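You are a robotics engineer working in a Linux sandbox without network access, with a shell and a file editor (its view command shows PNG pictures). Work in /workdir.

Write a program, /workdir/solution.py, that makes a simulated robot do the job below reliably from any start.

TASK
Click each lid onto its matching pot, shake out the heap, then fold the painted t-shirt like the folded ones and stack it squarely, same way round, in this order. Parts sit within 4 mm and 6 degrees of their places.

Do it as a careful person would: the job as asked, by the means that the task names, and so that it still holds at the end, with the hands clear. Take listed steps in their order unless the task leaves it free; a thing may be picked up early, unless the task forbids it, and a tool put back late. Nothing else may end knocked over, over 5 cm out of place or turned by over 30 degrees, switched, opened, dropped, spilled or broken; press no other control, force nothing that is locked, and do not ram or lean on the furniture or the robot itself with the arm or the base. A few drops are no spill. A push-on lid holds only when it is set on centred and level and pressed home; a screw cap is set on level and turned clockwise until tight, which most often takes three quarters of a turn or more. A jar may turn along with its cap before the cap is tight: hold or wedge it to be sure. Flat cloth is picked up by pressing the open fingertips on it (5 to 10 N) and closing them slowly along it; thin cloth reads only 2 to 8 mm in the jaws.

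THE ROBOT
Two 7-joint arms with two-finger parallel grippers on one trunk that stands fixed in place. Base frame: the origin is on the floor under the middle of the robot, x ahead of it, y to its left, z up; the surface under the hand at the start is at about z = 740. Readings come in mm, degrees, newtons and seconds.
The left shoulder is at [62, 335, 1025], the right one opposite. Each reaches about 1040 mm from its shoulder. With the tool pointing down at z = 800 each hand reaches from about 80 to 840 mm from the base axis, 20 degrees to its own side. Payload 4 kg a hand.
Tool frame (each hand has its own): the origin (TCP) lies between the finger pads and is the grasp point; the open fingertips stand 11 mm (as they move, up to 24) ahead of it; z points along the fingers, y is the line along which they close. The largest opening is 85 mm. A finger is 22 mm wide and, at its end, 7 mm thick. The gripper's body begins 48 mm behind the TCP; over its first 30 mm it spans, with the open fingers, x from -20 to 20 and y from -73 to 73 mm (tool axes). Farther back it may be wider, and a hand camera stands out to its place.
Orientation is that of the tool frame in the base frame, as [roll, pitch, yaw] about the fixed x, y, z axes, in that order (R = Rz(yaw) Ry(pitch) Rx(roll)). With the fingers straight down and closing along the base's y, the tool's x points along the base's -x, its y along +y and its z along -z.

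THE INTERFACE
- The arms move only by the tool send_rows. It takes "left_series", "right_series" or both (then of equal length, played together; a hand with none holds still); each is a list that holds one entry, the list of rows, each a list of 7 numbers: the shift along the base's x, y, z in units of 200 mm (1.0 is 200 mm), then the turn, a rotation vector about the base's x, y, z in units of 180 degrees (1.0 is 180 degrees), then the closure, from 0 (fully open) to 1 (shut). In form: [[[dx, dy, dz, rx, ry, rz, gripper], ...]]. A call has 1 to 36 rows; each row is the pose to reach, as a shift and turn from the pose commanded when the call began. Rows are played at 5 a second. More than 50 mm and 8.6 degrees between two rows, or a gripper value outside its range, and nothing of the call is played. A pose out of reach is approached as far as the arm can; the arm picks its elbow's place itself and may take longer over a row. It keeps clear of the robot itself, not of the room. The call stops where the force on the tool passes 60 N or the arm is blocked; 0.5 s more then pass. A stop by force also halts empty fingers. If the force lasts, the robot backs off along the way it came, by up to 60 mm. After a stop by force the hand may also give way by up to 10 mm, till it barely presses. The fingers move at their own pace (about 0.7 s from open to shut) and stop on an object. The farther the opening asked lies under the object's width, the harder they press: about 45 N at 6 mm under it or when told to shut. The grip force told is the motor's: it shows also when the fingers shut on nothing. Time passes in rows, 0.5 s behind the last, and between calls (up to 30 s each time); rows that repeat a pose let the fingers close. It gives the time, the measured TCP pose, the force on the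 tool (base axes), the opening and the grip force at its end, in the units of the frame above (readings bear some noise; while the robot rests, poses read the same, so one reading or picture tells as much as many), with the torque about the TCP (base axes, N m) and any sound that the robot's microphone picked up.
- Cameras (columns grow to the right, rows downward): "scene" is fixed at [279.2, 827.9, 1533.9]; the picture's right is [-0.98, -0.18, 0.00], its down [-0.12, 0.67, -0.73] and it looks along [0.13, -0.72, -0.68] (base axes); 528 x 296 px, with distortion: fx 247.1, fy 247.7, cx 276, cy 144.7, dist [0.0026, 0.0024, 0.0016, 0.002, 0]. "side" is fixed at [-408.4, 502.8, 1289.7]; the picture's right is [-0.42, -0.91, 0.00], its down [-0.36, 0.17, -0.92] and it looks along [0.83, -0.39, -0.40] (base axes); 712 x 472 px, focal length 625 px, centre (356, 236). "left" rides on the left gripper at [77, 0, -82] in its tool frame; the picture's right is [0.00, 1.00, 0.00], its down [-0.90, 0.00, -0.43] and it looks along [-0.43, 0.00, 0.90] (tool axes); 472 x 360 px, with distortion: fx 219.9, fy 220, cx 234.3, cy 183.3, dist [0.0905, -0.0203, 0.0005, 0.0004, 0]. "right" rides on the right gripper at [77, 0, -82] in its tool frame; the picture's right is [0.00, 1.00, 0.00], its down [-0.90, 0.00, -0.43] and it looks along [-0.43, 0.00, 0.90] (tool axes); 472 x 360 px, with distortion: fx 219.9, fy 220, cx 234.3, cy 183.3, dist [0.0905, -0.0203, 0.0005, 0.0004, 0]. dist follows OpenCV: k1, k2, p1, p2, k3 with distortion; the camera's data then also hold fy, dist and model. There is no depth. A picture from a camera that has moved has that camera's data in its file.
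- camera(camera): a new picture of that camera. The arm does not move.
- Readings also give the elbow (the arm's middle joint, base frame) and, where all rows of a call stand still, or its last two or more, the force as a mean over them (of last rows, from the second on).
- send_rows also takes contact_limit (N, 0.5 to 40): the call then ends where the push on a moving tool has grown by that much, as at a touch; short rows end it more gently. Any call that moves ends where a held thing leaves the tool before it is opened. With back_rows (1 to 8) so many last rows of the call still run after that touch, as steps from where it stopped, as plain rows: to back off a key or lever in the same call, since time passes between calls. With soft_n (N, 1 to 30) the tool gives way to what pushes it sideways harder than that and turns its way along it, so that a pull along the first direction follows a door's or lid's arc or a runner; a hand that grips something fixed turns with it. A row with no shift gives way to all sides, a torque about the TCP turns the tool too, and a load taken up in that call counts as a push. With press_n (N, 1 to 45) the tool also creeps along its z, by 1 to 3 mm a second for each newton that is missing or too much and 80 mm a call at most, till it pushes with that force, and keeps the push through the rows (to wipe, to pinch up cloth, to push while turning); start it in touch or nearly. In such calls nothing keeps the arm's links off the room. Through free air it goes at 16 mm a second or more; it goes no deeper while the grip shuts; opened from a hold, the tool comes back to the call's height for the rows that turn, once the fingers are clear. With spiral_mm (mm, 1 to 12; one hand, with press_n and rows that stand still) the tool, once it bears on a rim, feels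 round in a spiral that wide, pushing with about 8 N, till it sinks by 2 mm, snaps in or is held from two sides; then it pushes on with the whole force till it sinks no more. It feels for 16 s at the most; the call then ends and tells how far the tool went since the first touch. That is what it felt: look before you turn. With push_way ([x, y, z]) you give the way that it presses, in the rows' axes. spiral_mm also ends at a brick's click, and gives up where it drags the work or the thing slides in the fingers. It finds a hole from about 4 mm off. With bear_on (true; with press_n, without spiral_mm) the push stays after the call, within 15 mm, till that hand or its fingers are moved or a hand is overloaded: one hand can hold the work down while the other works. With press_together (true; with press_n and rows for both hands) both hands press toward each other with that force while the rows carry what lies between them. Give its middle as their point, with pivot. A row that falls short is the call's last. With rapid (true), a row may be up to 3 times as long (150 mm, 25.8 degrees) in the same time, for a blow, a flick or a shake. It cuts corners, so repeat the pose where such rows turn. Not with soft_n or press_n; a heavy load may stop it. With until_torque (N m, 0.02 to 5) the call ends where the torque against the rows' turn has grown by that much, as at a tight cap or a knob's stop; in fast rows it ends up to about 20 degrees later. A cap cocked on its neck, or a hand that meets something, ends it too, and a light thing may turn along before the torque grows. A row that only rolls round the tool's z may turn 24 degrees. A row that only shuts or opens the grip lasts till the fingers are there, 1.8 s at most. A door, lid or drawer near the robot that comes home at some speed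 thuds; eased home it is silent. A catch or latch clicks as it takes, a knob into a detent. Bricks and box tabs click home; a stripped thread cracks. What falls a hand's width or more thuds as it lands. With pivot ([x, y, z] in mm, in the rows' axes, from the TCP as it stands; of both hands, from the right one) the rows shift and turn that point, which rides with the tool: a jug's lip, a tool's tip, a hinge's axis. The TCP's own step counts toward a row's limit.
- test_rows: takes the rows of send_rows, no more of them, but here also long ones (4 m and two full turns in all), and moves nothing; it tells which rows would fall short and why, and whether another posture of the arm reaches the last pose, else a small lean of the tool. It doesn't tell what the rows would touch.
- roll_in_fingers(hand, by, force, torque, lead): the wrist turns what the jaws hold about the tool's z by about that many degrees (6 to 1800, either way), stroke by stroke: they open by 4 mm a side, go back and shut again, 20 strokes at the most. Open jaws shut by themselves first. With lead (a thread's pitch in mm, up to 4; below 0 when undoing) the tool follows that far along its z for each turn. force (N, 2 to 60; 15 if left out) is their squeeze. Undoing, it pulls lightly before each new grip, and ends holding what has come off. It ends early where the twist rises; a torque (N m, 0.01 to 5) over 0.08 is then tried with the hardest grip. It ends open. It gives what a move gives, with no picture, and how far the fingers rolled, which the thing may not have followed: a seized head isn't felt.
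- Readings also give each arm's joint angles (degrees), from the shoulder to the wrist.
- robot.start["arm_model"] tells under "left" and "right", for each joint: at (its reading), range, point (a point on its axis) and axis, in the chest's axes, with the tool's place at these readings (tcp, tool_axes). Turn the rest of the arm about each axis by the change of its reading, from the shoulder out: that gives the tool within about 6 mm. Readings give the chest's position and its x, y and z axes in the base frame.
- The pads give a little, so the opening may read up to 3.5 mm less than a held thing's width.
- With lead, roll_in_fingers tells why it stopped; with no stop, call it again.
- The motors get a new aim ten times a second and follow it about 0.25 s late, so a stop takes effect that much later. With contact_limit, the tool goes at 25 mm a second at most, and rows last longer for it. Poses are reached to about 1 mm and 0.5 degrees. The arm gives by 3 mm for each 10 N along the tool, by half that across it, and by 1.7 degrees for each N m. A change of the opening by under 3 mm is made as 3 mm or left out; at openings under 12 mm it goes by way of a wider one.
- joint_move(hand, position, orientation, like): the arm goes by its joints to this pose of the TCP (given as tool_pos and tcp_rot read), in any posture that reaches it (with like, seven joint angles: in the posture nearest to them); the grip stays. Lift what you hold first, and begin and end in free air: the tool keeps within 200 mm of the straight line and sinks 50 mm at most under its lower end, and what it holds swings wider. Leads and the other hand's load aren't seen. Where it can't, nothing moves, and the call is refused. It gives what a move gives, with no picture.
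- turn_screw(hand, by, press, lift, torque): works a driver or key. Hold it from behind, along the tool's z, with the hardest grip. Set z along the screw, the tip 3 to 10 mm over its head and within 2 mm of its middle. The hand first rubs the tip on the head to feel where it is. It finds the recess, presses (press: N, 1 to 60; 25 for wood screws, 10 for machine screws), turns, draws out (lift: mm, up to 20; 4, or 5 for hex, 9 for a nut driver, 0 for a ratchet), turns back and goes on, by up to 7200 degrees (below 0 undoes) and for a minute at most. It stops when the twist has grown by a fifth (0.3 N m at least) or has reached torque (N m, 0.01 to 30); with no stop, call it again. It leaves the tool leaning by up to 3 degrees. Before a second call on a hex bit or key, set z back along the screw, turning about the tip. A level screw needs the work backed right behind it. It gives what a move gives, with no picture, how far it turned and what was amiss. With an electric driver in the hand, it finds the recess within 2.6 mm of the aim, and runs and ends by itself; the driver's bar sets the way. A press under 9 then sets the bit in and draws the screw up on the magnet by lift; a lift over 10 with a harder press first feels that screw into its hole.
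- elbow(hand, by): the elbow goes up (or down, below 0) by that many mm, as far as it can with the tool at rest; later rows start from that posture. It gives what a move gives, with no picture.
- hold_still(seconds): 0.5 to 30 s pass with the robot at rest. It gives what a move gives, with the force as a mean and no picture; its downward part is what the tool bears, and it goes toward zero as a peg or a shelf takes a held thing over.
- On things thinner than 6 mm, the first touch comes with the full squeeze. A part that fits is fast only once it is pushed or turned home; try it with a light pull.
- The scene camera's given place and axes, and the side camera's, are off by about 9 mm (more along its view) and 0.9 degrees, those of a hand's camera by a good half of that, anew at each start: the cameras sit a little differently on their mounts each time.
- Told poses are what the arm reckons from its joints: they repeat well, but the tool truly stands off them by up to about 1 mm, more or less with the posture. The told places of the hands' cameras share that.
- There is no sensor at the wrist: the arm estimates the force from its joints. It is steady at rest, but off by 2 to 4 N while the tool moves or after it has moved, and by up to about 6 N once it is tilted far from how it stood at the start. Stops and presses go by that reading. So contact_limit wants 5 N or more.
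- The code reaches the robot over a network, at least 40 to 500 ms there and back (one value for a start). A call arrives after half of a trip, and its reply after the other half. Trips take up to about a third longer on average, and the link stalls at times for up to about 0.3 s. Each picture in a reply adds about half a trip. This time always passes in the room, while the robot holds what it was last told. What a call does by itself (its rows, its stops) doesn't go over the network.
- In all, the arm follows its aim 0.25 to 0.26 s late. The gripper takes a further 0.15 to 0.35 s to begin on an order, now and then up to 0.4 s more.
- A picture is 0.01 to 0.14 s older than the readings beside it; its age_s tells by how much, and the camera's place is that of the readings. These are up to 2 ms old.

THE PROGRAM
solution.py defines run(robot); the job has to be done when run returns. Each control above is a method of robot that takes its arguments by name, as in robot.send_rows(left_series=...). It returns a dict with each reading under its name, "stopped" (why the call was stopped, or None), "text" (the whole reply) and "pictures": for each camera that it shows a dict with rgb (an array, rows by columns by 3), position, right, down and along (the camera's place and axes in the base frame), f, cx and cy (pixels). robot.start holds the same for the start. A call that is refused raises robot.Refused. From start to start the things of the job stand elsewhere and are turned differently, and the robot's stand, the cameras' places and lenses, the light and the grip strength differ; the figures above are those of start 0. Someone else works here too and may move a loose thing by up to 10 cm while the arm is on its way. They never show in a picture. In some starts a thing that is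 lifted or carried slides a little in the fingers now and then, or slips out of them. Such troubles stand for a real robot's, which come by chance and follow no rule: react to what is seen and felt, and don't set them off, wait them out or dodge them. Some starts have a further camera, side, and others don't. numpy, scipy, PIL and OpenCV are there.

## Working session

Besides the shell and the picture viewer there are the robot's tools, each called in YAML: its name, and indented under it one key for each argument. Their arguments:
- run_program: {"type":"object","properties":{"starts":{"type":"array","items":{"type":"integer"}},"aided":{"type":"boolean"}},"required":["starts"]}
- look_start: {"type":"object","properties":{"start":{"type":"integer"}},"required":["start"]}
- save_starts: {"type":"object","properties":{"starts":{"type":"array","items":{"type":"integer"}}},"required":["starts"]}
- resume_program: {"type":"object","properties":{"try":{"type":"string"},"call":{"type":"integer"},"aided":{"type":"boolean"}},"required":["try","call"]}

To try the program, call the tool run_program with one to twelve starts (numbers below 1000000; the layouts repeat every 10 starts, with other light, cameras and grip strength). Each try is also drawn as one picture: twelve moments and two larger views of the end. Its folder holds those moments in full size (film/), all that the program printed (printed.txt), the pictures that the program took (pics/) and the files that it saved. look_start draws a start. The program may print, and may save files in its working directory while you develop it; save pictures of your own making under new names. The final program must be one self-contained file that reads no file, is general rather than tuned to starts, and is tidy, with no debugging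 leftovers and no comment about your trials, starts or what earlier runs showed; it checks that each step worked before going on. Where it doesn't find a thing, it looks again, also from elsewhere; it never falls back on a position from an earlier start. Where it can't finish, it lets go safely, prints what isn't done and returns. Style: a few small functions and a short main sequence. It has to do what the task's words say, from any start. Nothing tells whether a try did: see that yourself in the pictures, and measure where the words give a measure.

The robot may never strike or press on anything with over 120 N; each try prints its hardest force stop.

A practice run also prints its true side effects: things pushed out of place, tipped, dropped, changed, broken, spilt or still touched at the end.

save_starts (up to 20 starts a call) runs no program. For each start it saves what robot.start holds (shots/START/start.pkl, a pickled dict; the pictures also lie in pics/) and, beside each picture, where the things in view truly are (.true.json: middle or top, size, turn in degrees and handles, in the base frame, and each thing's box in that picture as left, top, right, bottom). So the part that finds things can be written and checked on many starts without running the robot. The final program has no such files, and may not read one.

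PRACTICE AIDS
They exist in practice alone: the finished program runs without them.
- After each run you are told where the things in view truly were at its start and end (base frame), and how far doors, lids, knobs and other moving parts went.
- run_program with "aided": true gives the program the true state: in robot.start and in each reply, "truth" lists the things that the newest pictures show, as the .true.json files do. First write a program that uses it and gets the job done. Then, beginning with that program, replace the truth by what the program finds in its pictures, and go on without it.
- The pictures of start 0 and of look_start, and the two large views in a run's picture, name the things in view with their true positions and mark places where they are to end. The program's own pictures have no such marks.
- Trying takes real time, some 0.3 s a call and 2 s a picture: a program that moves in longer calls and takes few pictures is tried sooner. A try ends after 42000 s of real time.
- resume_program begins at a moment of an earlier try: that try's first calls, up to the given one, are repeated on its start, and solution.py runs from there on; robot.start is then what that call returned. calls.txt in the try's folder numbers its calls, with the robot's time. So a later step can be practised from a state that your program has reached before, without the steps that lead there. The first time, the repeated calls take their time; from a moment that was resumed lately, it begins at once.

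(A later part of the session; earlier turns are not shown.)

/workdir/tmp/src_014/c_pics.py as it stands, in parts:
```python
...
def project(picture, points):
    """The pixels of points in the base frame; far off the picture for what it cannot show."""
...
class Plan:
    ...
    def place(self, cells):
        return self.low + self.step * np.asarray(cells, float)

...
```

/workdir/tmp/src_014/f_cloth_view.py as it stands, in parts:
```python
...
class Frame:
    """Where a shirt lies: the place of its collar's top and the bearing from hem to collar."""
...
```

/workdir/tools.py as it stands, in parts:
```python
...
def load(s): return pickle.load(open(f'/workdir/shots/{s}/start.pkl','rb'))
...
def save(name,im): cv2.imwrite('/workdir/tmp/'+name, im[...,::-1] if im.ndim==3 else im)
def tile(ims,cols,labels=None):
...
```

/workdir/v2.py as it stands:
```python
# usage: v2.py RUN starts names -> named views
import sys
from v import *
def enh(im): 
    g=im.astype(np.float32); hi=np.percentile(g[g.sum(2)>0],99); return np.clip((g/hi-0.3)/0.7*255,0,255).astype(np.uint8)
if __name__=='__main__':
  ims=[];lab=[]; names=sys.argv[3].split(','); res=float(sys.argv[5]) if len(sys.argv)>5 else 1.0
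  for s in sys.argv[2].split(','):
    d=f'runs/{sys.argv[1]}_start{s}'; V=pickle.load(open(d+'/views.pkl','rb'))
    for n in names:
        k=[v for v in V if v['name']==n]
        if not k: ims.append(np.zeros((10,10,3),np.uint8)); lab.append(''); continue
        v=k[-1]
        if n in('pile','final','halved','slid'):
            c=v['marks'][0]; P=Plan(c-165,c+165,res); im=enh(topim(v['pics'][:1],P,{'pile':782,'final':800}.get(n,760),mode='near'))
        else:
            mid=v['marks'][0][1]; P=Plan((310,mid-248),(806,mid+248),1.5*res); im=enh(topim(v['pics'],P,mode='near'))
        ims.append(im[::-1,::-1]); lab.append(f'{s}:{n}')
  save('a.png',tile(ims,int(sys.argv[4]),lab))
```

```bash
cd /workdir; ls runs/016_start62 | head -20; awk '/^flat\? 3.3/{p=1} p' runs/016_start62/log.txt | cut -c1-400 | head -40; tail -5 runs/016_start62/calls.txt | cut -c1-400
```

```text
cal.pkl
calls.txt
film
film.png
log.txt
pics
printed.txt
solution.py
truth.txt
views.pkl
flat? 3.3 [787. 102.] 2 450.0 1 [204. 186.]
elbow left -10 [36.0, 333.0, 1444.9] [466.0, 242.0, 1182.0, -0.0, 25.0, 0.0, 85.0] [-8.3, -2.8, -23.8, 89.1, 5.8, 69.9, -16.5]
elbow left -2 [83.0, 349.9, 1445.0] [379.0, 600.0, 1120.0, -0.0, 10.0, 10.0, 85.0] [-30.5, 3.9, 9.8, 90.6, 0.4, 71.6, 40.3]
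elbow right 53 [178.8, -195.8, 1406.0] [462.0, -78.0, 1198.0, 0.0, 2.0, 1.0, 85.0] [50.6, 24.6, 37.0, 50.2, -15.6, 107.3, -21.3]
pinch 726.8 ('left', [376.0, 17.0, 765.0, 1.0, 20.0, 1.0, 36.0], [0.8, 17.3, 3.9], 4.0, [0.8, 0.8, 9.6]) ('right', [740.0, 13.0, 764.0, 1.0, 14.0, 0.0, 36.0], [-0.7, 16.2, 3.6], 2.9, [-1.8, 1.1, 6.6]) None
elbow left 60 [224.1, 195.1, 1388.0] [377.0, 13.0, 846.0, 1.0, 20.0, -0.0, 36.0] [40.9, 30.6, -21.0, 115.9, 52.2, 35.7, -103.3]
elbow right 53 [369.8, -101.1, 1195.0] [740.0, 7.0, 847.0, 2.0, 15.0, 1.0, 36.0] [37.4, 65.7, 31.5, 37.5, -24.5, 67.6, -17.9]
fold 738.7 [[-8, -6, -6, -4, -2, -2, 0, 0, 2, 2, 0, -1, -1, -1, 1, 1, 1, 1]] 6 454
print 1.3380937577256447 243.45614797321497 -0.8381682576456564
elbow left -8 [35.0, 336.1, 1445.1] [465.0, 243.0, 1184.0, 0.0, 25.0, 0.0, 85.0] [0.4, -3.2, -15.7, 89.5, 6.5, 69.7, -17.2]
elbow right 50 [181.0, -199.0, 1406.1] [464.0, -77.0, 1197.0, -0.0, 2.0, 1.0, 85.0] [49.5, 24.6, 35.0, 49.9, -14.8, 107.2, -22.1]
pinch 749.6 ('left', [368.0, 171.0, 765.0, 0.0, 20.0, 0.0, 36.0], [0.0, -17.8, 4.4], 2.9, [2.1, 0.3, 8.2]) ('right', [722.0, 185.0, 764.0, 0.0, 38.0, 0.0, 36.0], [-0.5, -17.6, 4.3], 3.2, [-1.1, 2.1, 6.6]) None
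TROUBLE a hand did not get where it was sent: out of reach 145.76405416768048 {'left': array([ 3.68404967e+02, -1.57913456e+01,  9.15863319e+02,  1.17812717e-01,
        2.01997702e+01,  1.37357480e-01,  0.00000000e+00]), 'right': array([ 7.22204967e+02, -1.09134559e+00,  9.14763319e+02, -6.14870859e-02,
        3.82006127e+01,  2.97902612e-01,  0.00000000e+00])}
short 13.101534672935626 {'left': array([3.68240753e+02, 9.73022384e+01, 8.92695585e+02, 1.77226960e-02,
       2.00999792e+01, 1.02080977e-01, 3.60000000e+01]), 'right': array([7.22282530e+02, 1.08001859e+02, 8.91183866e+02, 2.65957216e-01,
       3.76000072e+01, 8.93181537e-02, 3.60000000e+01])}
elbow left -43 [106.9, 213.2, 1426.0] [368.0, 97.0, 888.0, 0.0, 20.0, 0.0, 36.0] [71.0, 17.0, 27.0, 127.1, 16.5, 24.5, -60.2]
elbow right 87 [264.1, -25.0, 1230.1] [722.0, 108.0, 891.0, 0.0, 38.0, 0.0, 36.0] [57.3, 60.3, 38.0, 55.8, -10.6, 40.8, -38.3]
view 760.4 2000.0 65481.25
elbow right 30 [188.0, -218.0, 1410.1] [463.0, -78.0, 1198.0, 0.0, 2.0, 1.0, 85.0] [43.2, 23.6, 22.3, 49.6, -9.3, 106.4, -25.6]
elbow left 27 [48.9, 368.0, 1444.0] [466.0, 242.0, 1183.0, 0.0, 25.0, 0.0, 85.0] [63.6, -5.9, 40.9, 90.9, 13.8, 70.8, -24.1]
elbow left -15 [79.0, 297.9, 1444.1] [445.0, 91.0, 1182.0, 0.0, 25.0, 0.0, 85.0] [68.9, 4.6, 29.0, 82.3, 14.1, 74.8, -41.9]
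pinch 777.5 ('left', [362.0, 40.0, 763.0, -56.0, 0.0, -0.0, 36.0], [1.3, -0.3, 5.5], 4.0, [1.5, 0.8, 7.5]) None
elbow right -5 [54.0, -340.9, 1445.0] [420.0, -300.0, 1120.0, -0.0, 10.0, 0.0, 85.0] [33.2, -1.9, 27.2, 95.4, 1.7, 76.1, -6.2]
shaken 785.7 [3.5]
laid 791.8 [3.5]
elbow right 6 [75.1, -328.8, 1445.0] [467.0, -330.0, 1101.0, 0.0, 15.0, -0.0, 85.0] [29.2, 1.5, 30.5, 97.1, -0.9, 66.6, 1.6]
elbow right 17 [104.9, -287.9, 1441.0] [505.0, -141.0, 1092.0, -0.0, 25.0, 0.0, 85.0] [48.6, 8.1, 20.8, 94.8, 10.5, 56.0, -32.9]
pinch 807.0 ('right', [762.0, -78.0, 764.0, 21.0, 9.0, 4.0, 36.0], [1.4, 1.6, 5.5], 2.9, [-4.7, 2.0, 6.5]) None
span 367.9557038557766
stretch 185.1054024063047 [np.float64(291.8), np.float64(-126.2)] True [[-0.5, -1.5, -1.5], [-0.6, 4.5, 3.1]]
shaken 816.9 [3.5, 2.4]
laid 822.0 [3.5, 2.4]
elbow left -35 [439.1, 275.0, 1200.0] [781.0, 289.0, 845.0, -5.0, 6.0, -0.0, 36.0] [9.1, 65.1, 22.3, 35.5, -20.8, 75.9, 9.2]
elbow right 14 [421.9, -215.1, 1206.0] [781.0, -123.0, 844.0, 15.0, 11.0, 3.0, 36.0] [18.5, 64.4, 9.7, 36.6, -9.9, 68.0, 3.1]
hem 5.0 [869. 294.] 64
view 828.2 0.0 87043.75
elbow left 14 [41.0, 357.0, 1444.0] [465.0, 243.0, 1184.0, 0.0, 25.0, -0.0, 85.0] [43.9, -4.7, 23.9, 90.8, 10.7, 69.9, -21.5]
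491 926.5 s send_rows
492 926.8 s camera
493 932.5 s send_rows
494 932.7 s camera
495 936.5 s send_rows
```

```bash
cd /workdir; cat > pst.py <<'EOF'
import glob,re,sys,numpy as np
rows=[]
for d in sorted(glob.glob('runs/01[1-9]_start*')):
    try: L=open(d+'/log.txt').read().splitlines()
    except: continue
    for l in L:
        if l.startswith('pinch '):
            for m in re.finditer(r"\('(left|right)', (\[[^\]]*\]), (\[[^\]]*\]), ([-\d.]+), (\[[^\]]*\])\)",l):
                rows.append((d[5:],float(l.split()[1]),m[1],eval(m[2]),eval(m[3]),float(m[4]),eval(m[5])))
print(len(rows))
for r in rows:
    if r[5]<2.0: print(r)
F=np.array([r[6][2] for r in rows]); G=np.array([r[5] for r in rows])
for a,b in ((-9,2),(2,3),(3,4),(4,5),(5,6),(6,7),(7,8),(8,10),(10,30)):
    k=(F>=a)&(F<b); print(a,b,k.sum(),(G[k]<2).sum())
EOF
python pst.py
```

```text
312
('014_start44', 284.2, 'left', [647.0, 68.0, 763.0, 80.0, 0.0, 0.0, 36.0], [-0.4, 1.3, 3.8], 1.9, [1.4, 0.3, 7.3])
('014_start44', 296.1, 'left', [661.0, 63.0, 763.0, 78.0, 0.0, 0.0, 36.0], [2.3, -1.0, 4.8], 1.9, [-0.4, -0.3, 7.5])
('014_start45', 191.5, 'right', [737.0, -70.0, 763.0, 0.0, 6.0, 0.0, 36.0], [1.6, 19.9, 4.1], 1.9, [-0.3, -0.6, 4.0])
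('014_start48', 120.9, 'left', [767.0, 108.0, 764.0, -16.0, 8.0, -2.0, 36.0], [1.6, -1.7, 4.5], 1.2, [-1.8, -1.3, 6.9])
('016_start52', 784.1, 'right', [739.0, -5.0, 764.0, 2.0, 12.0, 0.0, 36.0], [0.3, 19.7, 3.2], 0.4, [-1.8, -1.1, 1.2])
('016_start54', 565.0, 'left', [678.0, 124.0, 763.0, 12.0, 0.0, 0.0, 36.0], [-1.5, -0.7, 3.7], 1.9, [-1.0, 2.3, 6.3])
('016_start54', 575.2, 'left', [682.0, 109.0, 763.0, 13.0, 0.0, 0.0, 36.0], [-0.3, -0.3, 3.9], 1.9, [-3.0, 1.3, 7.5])
('016_start57', 516.2, 'left', [552.0, 105.0, 753.0, 93.0, 1.0, -24.0, 85.0], [42.5, 6.9, 13.6], 0.0, [-2.9, -1.5, 11.0])
('016_start58', 417.5, 'left', [369.0, 176.0, 765.0, -2.0, 18.0, -1.0, 36.0], [-0.9, -18.1, 4.2], 0.0, [1.6, 0.0, 2.8])
('016_start59', 616.3, 'right', [582.0, 6.0, 763.0, -82.0, 0.0, -0.0, 36.0], [-0.3, 0.6, 3.4], 1.9, [-1.6, 0.2, 6.5])
('016_start59', 625.2, 'right', [597.0, 8.0, 763.0, -82.0, 0.0, -0.0, 36.0], [0.2, 0.7, 3.4], 1.9, [-0.7, -0.5, 6.9])
('016_start59', 634.7, 'right', [609.0, 10.0, 763.0, -82.0, 0.0, -0.0, 36.0], [-0.2, -0.0, 3.6], 1.9, [-0.4, 1.7, 6.5])
('016_start62', 693.3, 'right', [563.0, -44.0, 763.0, 10.0, 0.0, 0.0, 36.0], [1.3, 0.5, 3.5], 1.3, [-2.6, 2.4, 6.9])
('016_start63', 594.4, 'left', [357.0, 111.0, 765.0, 0.0, 20.0, 0.0, 36.0], [0.7, -17.5, 5.6], 0.0, [-0.5, -1.0, 1.7])
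-9 2 3 2
2 3 1 1
3 4 0 0
4 5 6 1
5 6 13 0
6 7 107 6
7 8 115 3
8 10 41 0
10 30 26 1
```

```bash
cd /workdir; for s in 52 53 54 55 56 57 58 59 60 61 62 63; do echo "== $s"; grep -E '^(variant|fold|print|square|packet final|carried|flat\? [0-4]|bench)' runs/016_start$s/log.txt | cut -c1-260; tail -1 runs/016_start$s/truth.txt | cut -c1-700; done
```

```text
== 52
variant 4
bench 80.0 -575.0
flat? 2.5 [785.  84.] 3 443.0 2 [193. 185.]
966.1 {'name': 'painted t-shirt', 'centre': [574.0, 84.0, 745.0], 'corners': [[343.0, 216.0, 746.0], [348.0, -59.0, 750.0], [714.0, -106.0, 762.0], [714.0, 271.0, 754.0]], 'top_z': 766.0, 'own_corners': [[343.0, 216.0, 746.0], [350.0, -56.0, 741.0], [699.0, -86.0, 751.0], [682.0, 236.0, 741.0]], 'lies_open': 0.89, 'neck': [775.0, 83.0, 742.0]}
== 53
variant 1
bench 30 -622.5
flat? 3.7 [786.  21.] -2 451.0 -2 [184. 202.]
fold 514.5 [[-2, -2, -3, -2, 2, 2, 1, 2, 0, -1, 0, -1, -1, -2, -1, 2, 3, -1]] 12 462
print -8.43584856573418 251.22917894173895 0.05105458622574699
fold 539.7 [[7, 8, 7, 8, 11, 9, 7, 6, 4, 3, 1, -1, -2, -4, 0, 0, -1, -3], [8, 8, 5, 7, 7, 4, 4, 1, 3, 3, 3, 3, 3, 2, 5, 5, 2, 4]] -2 448
carried [7.2, 6.4] [[284.9, 212.0, 1360.0], [293.1, -117.9, 1304.1]]
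carried [7.2, 6.4] [[294.1, 73.9, 1263.0], [325.0, -269.0, 1346.1]]
carried [7.2, 6.4] [[198.1, 20.0, 1273.9], [273.1, -256.9, 1380.0]]
packet final 600.0 [ 471. -328.] -2.9 194 212 805.1 [-5. 81.]
square? [15.  6.] [-1. -2.] 23 [ -91. -112.] [102. 101.]
600.0 {'name': 'painted t-shirt', 'centre': [466.0, -333.0, 795.0], 'corners': [[362.0, -396.0, 802.0], [551.0, -437.0, 799.0], [578.0, -247.0, 793.0], [371.0, -248.0, 796.0]], 'top_z': 821.0, 'own_corners': [[583.0, -280.0, 788.0], [566.0, -362.0, 786.0], [495.0, -340.0, 796.0], [488.0, -329.0, 795.0]], 'lies_open': 0.27, 'neck': [568.0, -326.0, 787.0]}
== 54
variant 10
bench 30 -627.5
flat? 3.0 [779.   3.] -3 446.0 -4 [192. 201.]
fold 700.2 [[-13, -14, -13, -9, -1, -1, -1, -2, -4, -3, -5, -7, -8, -8, -7, -8, -10, -11]] 3 448
print -1.1143784294352095 241.63713674722305 -6.9011998289000225
fold 724.3 [[-9, -8, -9, 0, 5, 5, 4, 4, 2, 2, 1, 2, 3, 2, 4, 3, 2, -1], [4, 3, 2, 4, 4, 3, 2, 2, 2, 2, 2, 3, 4, 4, 5, 7, 8, 8]] 3 446
carried [8.8, 7.2] [[295.1, 215.0, 1354.0], [273.0, -112.9, 1315.2]]
carried [8.8, 7.2] [[291.9, 62.9, 1253.1], [340.8, -294.1, 1336.1]]
carried [8.8, 7.2] [[183.0, 9.0, 1268.0], [263.0, -278.0, 1390.0]]
packet final 784.4 [ 425. -373.] -7.1 191 213 812.9 [32. 73.]
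square? [11.  4.] [32. -8.] 30 [ -92. -111.] [ 99. 101.]
784.4 {'name': 'painted t-shirt', 'centre': [415.0, -374.0, 796.0], 'corners': [[309.0, -439.0, 802.0], [478.0, -490.0, 783.0], [525.0, -283.0, 780.0], [333.0, -276.0, 792.0]], 'top_z': 817.0, 'own_corners': [[512.0, -378.0, 790.0], [497.0, -408.0, 788.0], [473.0, -386.0, 800.0], [462.0, -420.0, 806.0]], 'lies_open': 0.28, 'neck': [526.0, -368.0, 787.0]}
== 55
variant 3
bench 30 -617.5
flat? 2.9 [783.  31.] 0 446.0 0 [199. 196.]
fold 519.7 [[-5, -6, -4, -5, -4, -2, -3, -1, -2, 0, -1, -2, -3, -4, -4, -3, -3, -2]] 8 454
print -1.902308404958827 247.06460316621315 -2.870971647327199
fold 541.1 [[16, 15, 16, 15, 14, 16, 15, 14, 13, 12, 11, 13, 12, 11, 12, 14, 15, 17], [2, 3, 8, 6, 4, 2, 2, 3, 3, 4, 4, 5, 5, 6, 6, 7, 7, 10]] 0 449
carried [6.3, 6.3] [[285.0, 215.8, 1362.2], [291.0, -110.9, 1300.0]]
carried [6.3, 6.3] [[310.1, 70.1, 1242.1], [372.2, -306.1, 1305.9]]
carried [6.3, 6.3] [[203.1, 4.9, 1249.7], [289.0, -263.0, 1371.0]]
packet final 594.6 [ 471. -366.] -6.0 179 209 802.9 [-1. 83.]
square? [12. -1.] [-7.  9.] 25 [ -99. -105.] [ 80. 104.]
594.6 {'name': 'painted t-shirt', 'centre': [470.0, -362.0, 795.0], 'corners': [[368.0, -423.0, 802.0], [551.0, -468.0, 802.0], [576.0, -289.0, 794.0], [379.0, -281.0, 796.0]], 'top_z': 815.0, 'own_corners': [[575.0, -358.0, 797.0], [578.0, -376.0, 792.0], [535.0, -309.0, 791.0], [485.0, -412.0, 796.0]], 'lies_open': 0.24, 'neck': [572.0, -382.0, 796.0]}
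== 56
variant 13
bench 30 -622.5
flat? 3.2 [781.  20.] 0 444.0 0 [196. 199.]
fold 780.6 [[-6, -7, -3, -3, -2, 0, -1, 1, 0, -1, -2, -3, -4, -2, 0, -1, -2, -5]] 8 447
print -3.7308868692764 245.03933309675955 -2.1850315318416786
fold 804.1 [[15, 15, 16, 15, 14, 13, 12, 11, 10, 9, 8, 7, 4, 6, 7, 6, 3, 2], [4, 2, 2, 2, 3, 4, -1, 0, 0, 1, 1, -1, 0, 0, 1, -1, -1, 2]] -5 441
carried [6.8, 6.8] [[283.0, 210.1, 1360.9], [292.9, -125.9, 1310.0]]
carried [6.8, 6.8] [[303.1, 80.9, 1261.8], [314.9, -266.1, 1354.1]]
carried [6.8, 7.3] [[213.0, 30.8, 1277.9], [261.8, -252.0, 1384.9]]
packet final 863.2 [ 471. -320.] -9.7 186 207 803.9 [-1. 83.]
square? [13.  5.] [-1.  1.] 26 [-101. -111.] [86. 98.]
863.2 {'name': 'painted t-shirt', 'centre': [467.0, -317.0, 795.0], 'corners': [[356.0, -371.0, 789.0], [540.0, -427.0, 813.0], [581.0, -259.0, 786.0], [387.0, -224.0, 793.0]], 'top_z': 817.0, 'own_corners': [[578.0, -309.0, 791.0], [562.0, -358.0, 788.0], [525.0, -288.0, 799.0], [509.0, -366.0, 800.0]], 'lies_open': 0.25, 'neck': [566.0, -333.0, 794.0]}
== 57
variant 0
bench 30 -667.5
flat? 3.0 [787.  33.] 1 448.0 0 [192. 178.]
fold 474.1 [[1, 1, 1, 1, 5, 5, 5, 5, 3, 2, 2, 2, 0, -1, -1, -1, -3, -4]] 6 454
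print -4.89932150651595 243.95578369891467 1.0716503835213294
fold 493.9 [[25, 23, 20, 20, 26, 23, 21, 21, 24, 19, 19, 17, 12, 12, 13, 10, 6, 3], [3, -2, -6, -7, -7, -8, -8, -9, -9, -10, -10, -9, -8, -7, -4, -3, -3, -2]] 0 441
711.2 {'name': 'painted t-shirt', 'centre': [741.0, 32.0, 748.0], 'corners': [[596.0, -82.0, 755.0], [806.0, -199.0, 755.0], [805.0, 267.0, 760.0], [710.0, 262.0, 748.0]], 'top_z': 771.0, 'own_corners': [[603.0, -20.0, 750.0], [785.0, -199.0, 747.0], [604.0, -74.0, 743.0], [720.0, 269.0, 757.0]], 'lies_open': 0.45, 'neck': [686.0, 166.0, 742.0]}
== 58
variant 7
bench 97.5 -487.5
flat? 3.1 [785.  95.] 1 447.0 -1 [193. 190.]
fold 408.7 [[-6, -7, -5, -4, -2, -1, 0, -1, -2, -3, -2, 0, -1, 0, -1, 0, 1, -2]] 6 450
print -7.181212928709208 243.56524005626216 -1.754324326602977
417.5 {'name': 'painted t-shirt', 'centre': [571.0, 122.0, 747.0], 'corners': [[342.0, 247.0, 750.0], [342.0, 18.0, 753.0], [761.0, 16.0, 760.0], [705.0, 263.0, 756.0]], 'top_z': 766.0, 'own_corners': [[342.0, 247.0, 750.0], [352.0, 99.0, 742.0], [704.0, 146.0, 745.0], [697.0, 236.0, 749.0]], 'lies_open': 0.64, 'neck': [767.0, 91.0, 742.0]}
== 59
variant 2
bench 30 -672.5
720.7 {'name': 'painted t-shirt', 'centre': [740.0, -1.0, 750.0], 'corners': [[746.0, 204.0, 758.0], [565.0, -174.0, 742.0], [801.0, -161.0, 753.0], [790.0, 218.0, 748.0]], 'top_z': 789.0, 'own_corners': [[777.0, -145.0, 765.0], [565.0, -174.0, 742.0], [780.0, -146.0, 747.0], [772.0, 191.0, 759.0]], 'lies_open': 0.37, 'neck': [705.0, 84.0, 752.0]}
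== 60
variant 11
bench 55.0 -577.5
flat? 3.2 [784.  59.] 1 447.0 1 [213. 203.]
fold 592.1 [[-8, -6, -6, -4, -2, 0, -1, -1, -2, -2, -3, -3, -4, -4, -5, 0, -1, -1]] 9 450
print -7.533981781482886 243.24391299920484 -2.8213721419423985
fold 613.2 [[19, 19, 16, 17, 19, 16, 15, 12, 11, 11, 10, 9, 9, 8, 10, 6, 6, 5], [5, 4, 2, 3, 3, 2, 0, 1, 4, 5, 5, 4, 4, 5, 6, 6, 7, 5]] 1 441
carried [6.3, 6.7] [[281.1, 222.9, 1366.0], [301.0, -122.0, 1299.8]]
carried [6.3, 6.7] [[270.1, 96.9, 1306.1], [353.0, -238.0, 1312.0]]
carried [6.3, 6.7] [[134.0, 29.0, 1308.9], [271.8, -259.0, 1380.9]]
packet final 664.7 [ 477. -261.] 23.4 186 215 803.8 [-7. 76.]
square? [ 7. 11.] [-12. -11.] 25 [ -96. -117.] [ 89. 101.]
664.7 {'name': 'painted t-shirt', 'centre': [468.0, -257.0, 794.0], 'corners': [[346.0, -221.0, 796.0], [404.0, -368.0, 787.0], [599.0, -312.0, 799.0], [528.0, -140.0, 799.0]], 'top_z': 814.0, 'own_corners': [[536.0, -196.0, 796.0], [570.0, -237.0, 788.0], [495.0, -198.0, 790.0], [531.0, -287.0, 796.0]], 'lies_open': 0.26, 'neck': [573.0, -228.0, 788.0]}
== 61
variant 2
bench 30 -625.0
flat? 3.3 [786.  14.] -1 450.0 -2 [174. 184.]
fold 563.7 [[-14, -15, -16, -17, -8, -6, -5, -6, -7, -8, -9, -7, -8, -9, -8, -8, -7, -7]] 6 453
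print -4.932116663612099 245.0049518943979 -8.731748518016225
fold 588.1 [[-1, -3, -3, 0, 4, 4, 3, 2, 1, 2, 0, -1, 0, -1, 0, 1, 0, 4], [10, 9, 8, 6, 9, 8, 7, 6, 8, 7, 9, 7, 7, 8, 8, 10, 9, 8]] 2 446
carried [7.2, 7.6] [[295.1, 211.0, 1352.9], [287.0, -129.0, 1317.0]]
carried [7.2, 7.2] [[276.0, 69.2, 1274.9], [344.9, -273.9, 1330.0]]
carried [7.2, 7.6] [[118.0, -4.1, 1273.0], [281.0, -306.1, 1382.1]]
packet final 648.8 [ 452. -343.] 20.4 201 208 804.5 [-1. 83.]
square? [13.  3.] [-1.  2.] 23 [ -99. -109.] [101. 102.]
648.8 {'name': 'painted t-shirt', 'centre': [446.0, -349.0, 794.0], 'corners': [[327.0, -302.0, 787.0], [380.0, -454.0, 798.0], [567.0, -402.0, 782.0], [495.0, -221.0, 790.0]], 'top_z': 822.0, 'own_corners': [[531.0, -285.0, 790.0], [557.0, -352.0, 790.0], [481.0, -357.0, 807.0], [492.0, -336.0, 790.0]], 'lies_open': 0.28, 'neck': [548.0, -315.0, 789.0]}
== 62
variant 13
bench 82.5 -577.5
flat? 3.3 [787. 102.] 2 450.0 1 [204. 186.]
fold 738.7 [[-8, -6, -6, -4, -2, -2, 0, 0, 2, 2, 0, -1, -1, -1, 1, 1, 1, 1]] 6 454
print 1.3380937577256447 243.45614797321497 -0.8381682576456564
932.5 {'name': 'painted t-shirt', 'centre': [566.0, 82.0, 745.0], 'corners': [[343.0, 222.0, 745.0], [344.0, -57.0, 752.0], [700.0, -123.0, 745.0], [706.0, 262.0, 769.0]], 'top_z': 773.0, 'own_corners': [[346.0, -45.0, 752.0], [342.0, 214.0, 752.0], [665.0, 257.0, 748.0], [703.0, -111.0, 742.0]], 'lies_open': 0.89, 'neck': [765.0, 79.0, 742.0]}
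== 63
variant 0
bench 30 -622.5
flat? 3.6 [779.  37.] 0 443.0 1 [203. 187.]
fold 582.7 [[-11, -11, -11, -6, -1, 4, 4, 2, 1, -1, -1, -3, -4, -4, -1, -3, -6, -6]] 9 448
print -4.552080317548146 241.791725102523 -3.1425034457674292
594.4 {'name': 'painted t-shirt', 'centre': [564.0, 50.0, 748.0], 'corners': [[337.0, 177.0, 742.0], [343.0, -58.0, 750.0], [750.0, -54.0, 755.0], [691.0, 211.0, 748.0]], 'top_z': 768.0, 'own_corners': [[337.0, 177.0, 742.0], [353.0, 7.0, 745.0], [657.0, 28.0, 746.0], [697.0, 190.0, 748.0]], 'lies_open': 0.67, 'neck': [760.0, 32.0, 742.0]}
```

```bash
cd /workdir; cat > vi.py <<'EOF'
# usage: vi.py RUN starts -> oblique close-ups of the stack
import sys
from v import *
from v2 import enh
ims=[];lab=[]
for s in sys.argv[2].split(','):
    d=f'runs/{sys.argv[1]}_start{s}'; V=pickle.load(open(d+'/views.pkl','rb'))
    k=[v for v in V if v['name']=='inspect']
    if not k: continue
    v=k[-1]
    for p in v['pics']:
        c=project(p,np.array([[*v['marks'][0],790.]]))[0].astype(int)
        im=p['rgb'][max(c[1]-60,0):c[1]+70,max(c[0]-125,0):c[0]+125]
        ims.append(cv2.resize(enh(im),None,fx=2,fy=2,interpolation=cv2.INTER_CUBIC)); lab.append(s)
save('a.png',tile(ims,int(sys.argv[3]) if len(sys.argv)>3 else 4,lab))
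EOF
python vi.py 016 53,54,55,56,60,61
```

```text
(no output)
```

View /workdir/tmp/a.png

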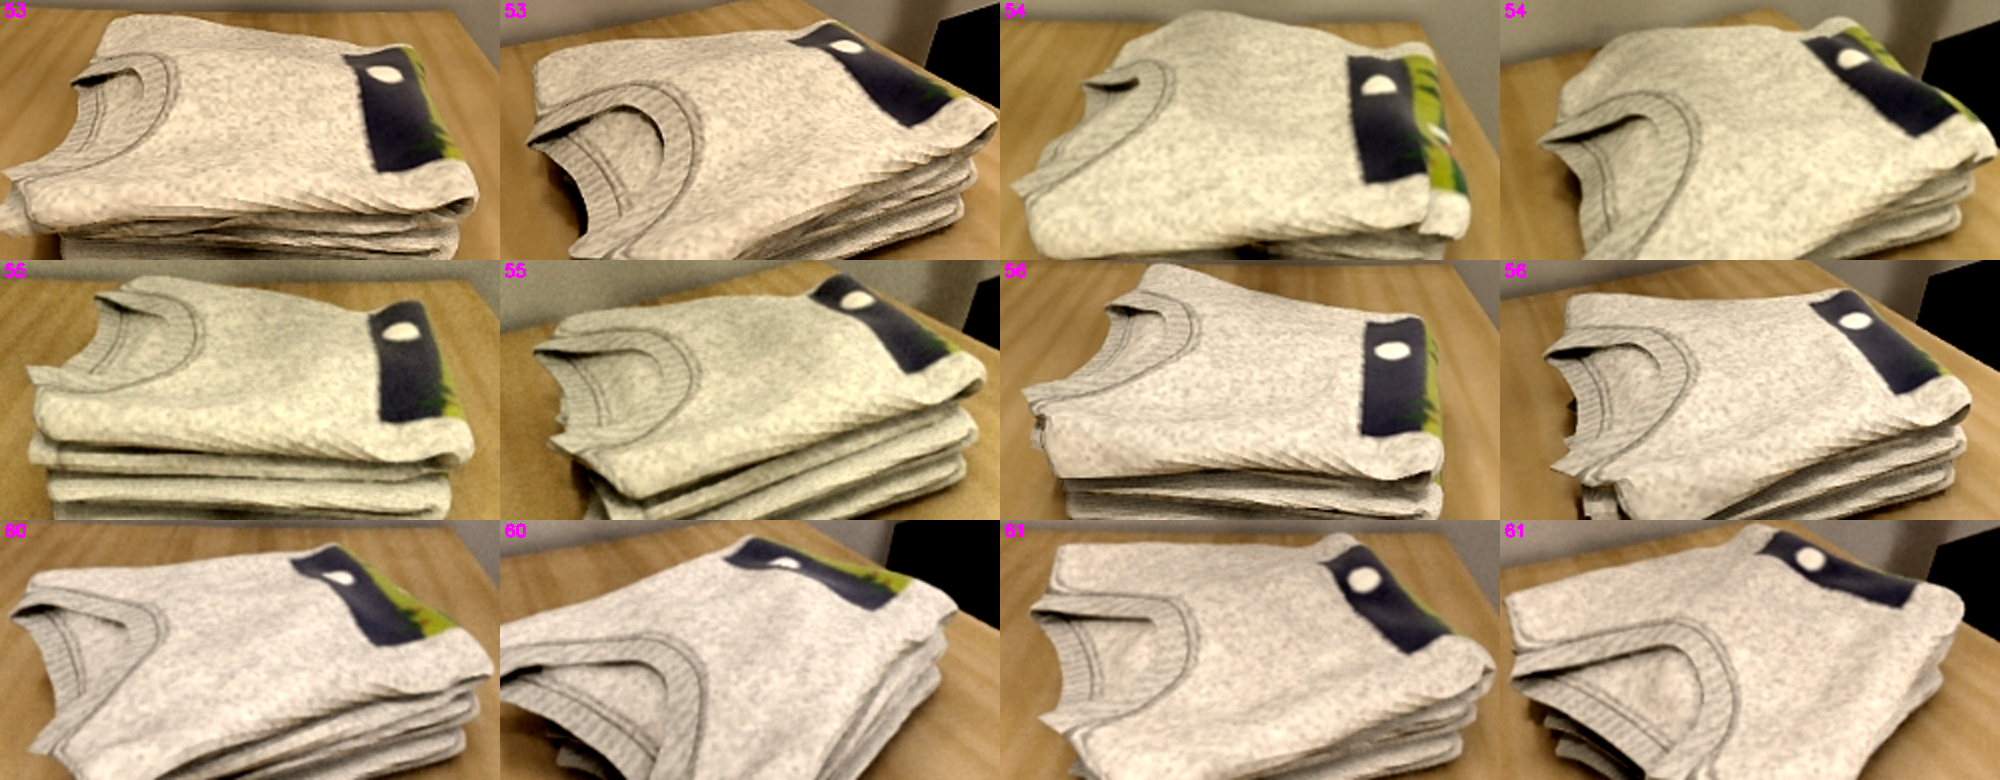

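```bash
cd /workdir; cat v.py | head -40; ls shots/53 shots/53/pics; python - <<'EOF'
import json,glob
for f in glob.glob('shots/53/pics/*right*.true.json')[:1]+glob.glob('shots/53/pics/*scene*.true.json')[:1]:
    for t in json.load(open(f)) if isinstance(json.load(open(f)),list) else json.load(open(f)).get('things',[]):
        if 'shirt' in t['name']: print(t)
EOF
```

```text
# usage: v.py RUNPREFIX viewindex(s) [starts] -> top views
import sys
from tools import *
exec(open('src/a_head.py').read()+open('src/c_pics.py').read()+open('src/f_cloth_view.py').read())
def topim(pics,plan,z=TABLE+3,mode='mean'):
    maps=np.array([plan.of(p,without_fingers(p,p['rgb']),z) for p in pics])
    if mode=='mean':
        im,c=mean_of_views(maps)
    else:
        # nearest camera
        d=np.array([np.linalg.norm(plan.xy-p['position'][:2],axis=2) for p in pics]); d[~np.isfinite(maps[...,0])]=1e9
        im=np.nan_to_num(np.take_along_axis(maps,np.argmin(d,0)[None,...,None],0)[0])
    return np.clip(im,0,255).astype(np.uint8)
if __name__=='__main__':
    pre=sys.argv[1]; idx=[int(k) for k in sys.argv[2].split(',')]
    ds=sorted(glob.glob(f'runs/{pre}_start*'))
    if len(sys.argv)>3 and sys.argv[3]!='all': ds=[d for d in ds if d.split('start')[1] in sys.argv[3].split(',')]
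    res=float(sys.argv[4]) if len(sys.argv)>4 else 1.6
    cols=int(sys.argv[5]) if len(sys.argv)>5 else 4
    box=eval(sys.argv[6]) if len(sys.argv)>6 else ((280,-320),(920,400))
    P=Plan(*box,res)
    ims=[];lab=[]
    for d in ds:
        if not os.path.exists(d+'/views.pkl'): continue
        V=pickle.load(open(d+'/views.pkl','rb'))
        for i in idx:
            if i>=len(V): continue
            v=V[i]; im=topim(v['pics'],P,mode='near')
            g=im.astype(np.float32); im=np.clip((g-60)*1.35,0,255).astype(np.uint8)
            for m in np.reshape(v['marks'],(-1,2)):
                q=((m-P.low)/P.step).round().astype(int); cv2.circle(im,(q[1],q[0]),3,(255,0,0),-1)
            ims.append(im[::-1,::-1]); lab.append(d.split('start')[1]+':'+str(i))
    save('a.png',tile(ims,cols,lab))
shots/53:
pics
start.pkl

shots/53/pics:
000_left.json
000_left.png
000_left.true.json
000_right.json
000_right.png
000_right.true.json
000_scene.json
000_scene.png
000_scene.true.json
000_side.json
000_side.png
000_side.true.json
{'name': 'painted t-shirt', 'centre': [796.0, -524.0, 772.0], 'corners': [[676.0, -564.0, 748.0], [746.0, -620.0, 742.0], [899.0, -458.0, 743.0], [853.0, -426.0, 744.0]], 'top_z': 851.0, 'own_corners': [[796.0, -444.0, 741.0], [800.0, -517.0, 741.0], [695.0, -567.0, 741.0], [876.0, -473.0, 741.0]], 'lies_open': 0.21, 'neck': [769.0, -606.0, 745.0], 'box': [-18, 254, 70, 344]}
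{'name': 'painted t-shirt', 'centre': [796.0, -524.0, 772.0], 'corners': [[676.0, -564.0, 748.0], [746.0, -620.0, 742.0], [899.0, -458.0, 743.0], [853.0, -426.0, 744.0]], 'top_z': 851.0, 'own_corners': [[796.0, -444.0, 741.0], [800.0, -517.0, 741.0], [695.0, -567.0, 741.0], [876.0, -473.0, 741.0]], 'lies_open': 0.21, 'neck': [769.0, -606.0, 745.0], 'box': [91, 109, 142, 152]}
```

```bash
cd /workdir; python - <<'EOF'
import json,glob
for t in json.load(open('shots/53/pics/000_scene.true.json')): print(t)
EOF
cat > vf.py <<'EOF'
# usage: vf.py RUN starts cols -> final stacks in the pile's frame, with the 189x229 rectangle and 15 mm margin
import sys,re
from v import *
from v2 import enh
ims=[];lab=[]
for s in sys.argv[2].split(','):
    d=f'runs/{sys.argv[1]}_start{s}'; V=pickle.load(open(d+'/views.pkl','rb'))
    k=[v for v in V if v['name']=='final']
    if not k: continue
    L=[l for l in open(d+'/log.txt') if l.startswith('packet pile')][-1]
    m=re.search(r'\[\s*([-\d.]+)\s+([-\d.]+)\s*\] ([-\d.]+)',L); fr=Frame([float(m[1]),float(m[2])],float(m[3]))
    for pic in k[-1]['pics'][:int(sys.argv[4]) if len(sys.argv)>4 else 1]:
        g=np.arange(-150,150,0.8); uv=np.stack(np.meshgrid(-g,g),-1)
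        P=np.dstack([fr.place(uv),np.full(uv.shape[:2],800.)]); q=project(pic,P.reshape(-1,3)).reshape(*uv.shape).astype(np.float32)
        im=enh(cv2.remap(pic['rgb'],q[...,0],q[...,1],cv2.INTER_CUBIC)).copy()
        for e,c in ((0,(255,0,0)),(15,(0,0,255))):
            cv2.rectangle(im,(int((150-94.5-e)/.8),int((150-114.5-e)/.8)),(int((150+94.5+e)/.8),int((150+114.5+e)/.8)),c,1)
        ims.append(im); lab.append(s)
save('a.png',tile(ims,int(sys.argv[3]),lab))
EOF
python vf.py 016 53,54,55,56,60,61 4 2
```

```text
time_s
things
```

View /workdir/tmp/a.png

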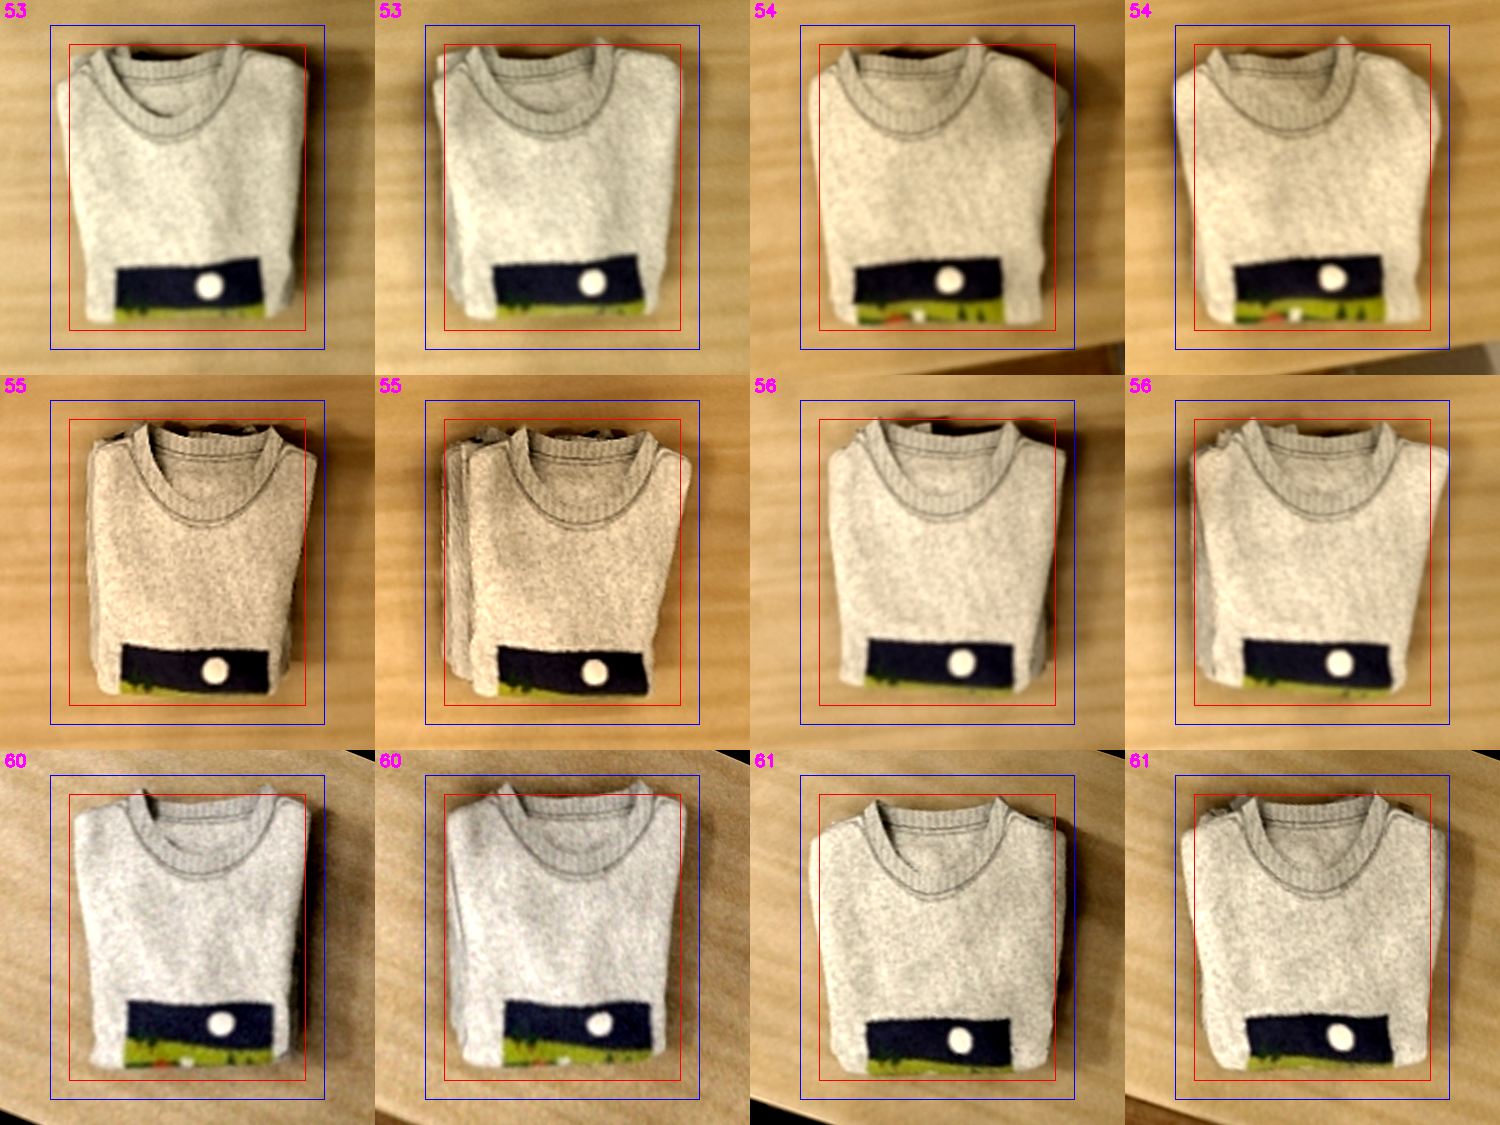

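```bash
cd /workdir; python v2.py 016 57,60,55,54,61 flat,fold1,fold2 5 1.15; python - <<'EOF'
import cv2,numpy as np
im=cv2.imread('/workdir/tmp/a.png'); print(im.shape)
EOF
for s in 57 60 55 54 61; do ls runs/016_start$s/pics | grep -E 'side|scene' | sort -n | tail -22 | tr '\n' ' '; echo; done
```

```text
(864, 1440, 3)
424_side.json 424_side.png 426_side.json 426_side.png 437_side.json 437_side.png 442_side.json 442_side.png 444_side.json 444_side.png 459_side.json 459_side.png 464_side.json 464_side.png 466_side.json 466_side.png 473_side.json 473_side.png 478_side.json 478_side.png 480_side.json 480_side.png 
372_side.json 372_side.png 374_side.json 374_side.png 386_side.json 386_side.png 388_side.json 388_side.png 400_side.json 400_side.png 402_side.json 402_side.png 424_side.json 424_side.png 426_side.json 426_side.png 428_side.json 428_side.png 430_side.json 430_side.png 441_side.json 441_side.png 
331_side.json 331_side.png 333_side.json 333_side.png 345_side.json 345_side.png 347_side.json 347_side.png 358_side.json 358_side.png 361_side.json 361_side.png 383_side.json 383_side.png 385_side.json 385_side.png 387_side.json 387_side.png 389_side.json 389_side.png 400_side.json 400_side.png 
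407_side.json 407_side.png 409_side.json 409_side.png 421_side.json 421_side.png 423_side.json 423_side.png 434_side.json 434_side.png 436_side.json 436_side.png 458_side.json 458_side.png 460_side.json 460_side.png 462_side.json 462_side.png 465_side.json 465_side.png 475_side.json 475_side.png 
324_side.json 324_side.png 326_side.json 326_side.png 338_side.json 338_side.png 340_side.json 340_side.png 352_side.json 352_side.png 355_side.json 355_side.png 377_side.json 377_side.png 379_side.json 379_side.png 382_side.json 382_side.png 384_side.json 384_side.png 394_side.json 394_side.png 
```

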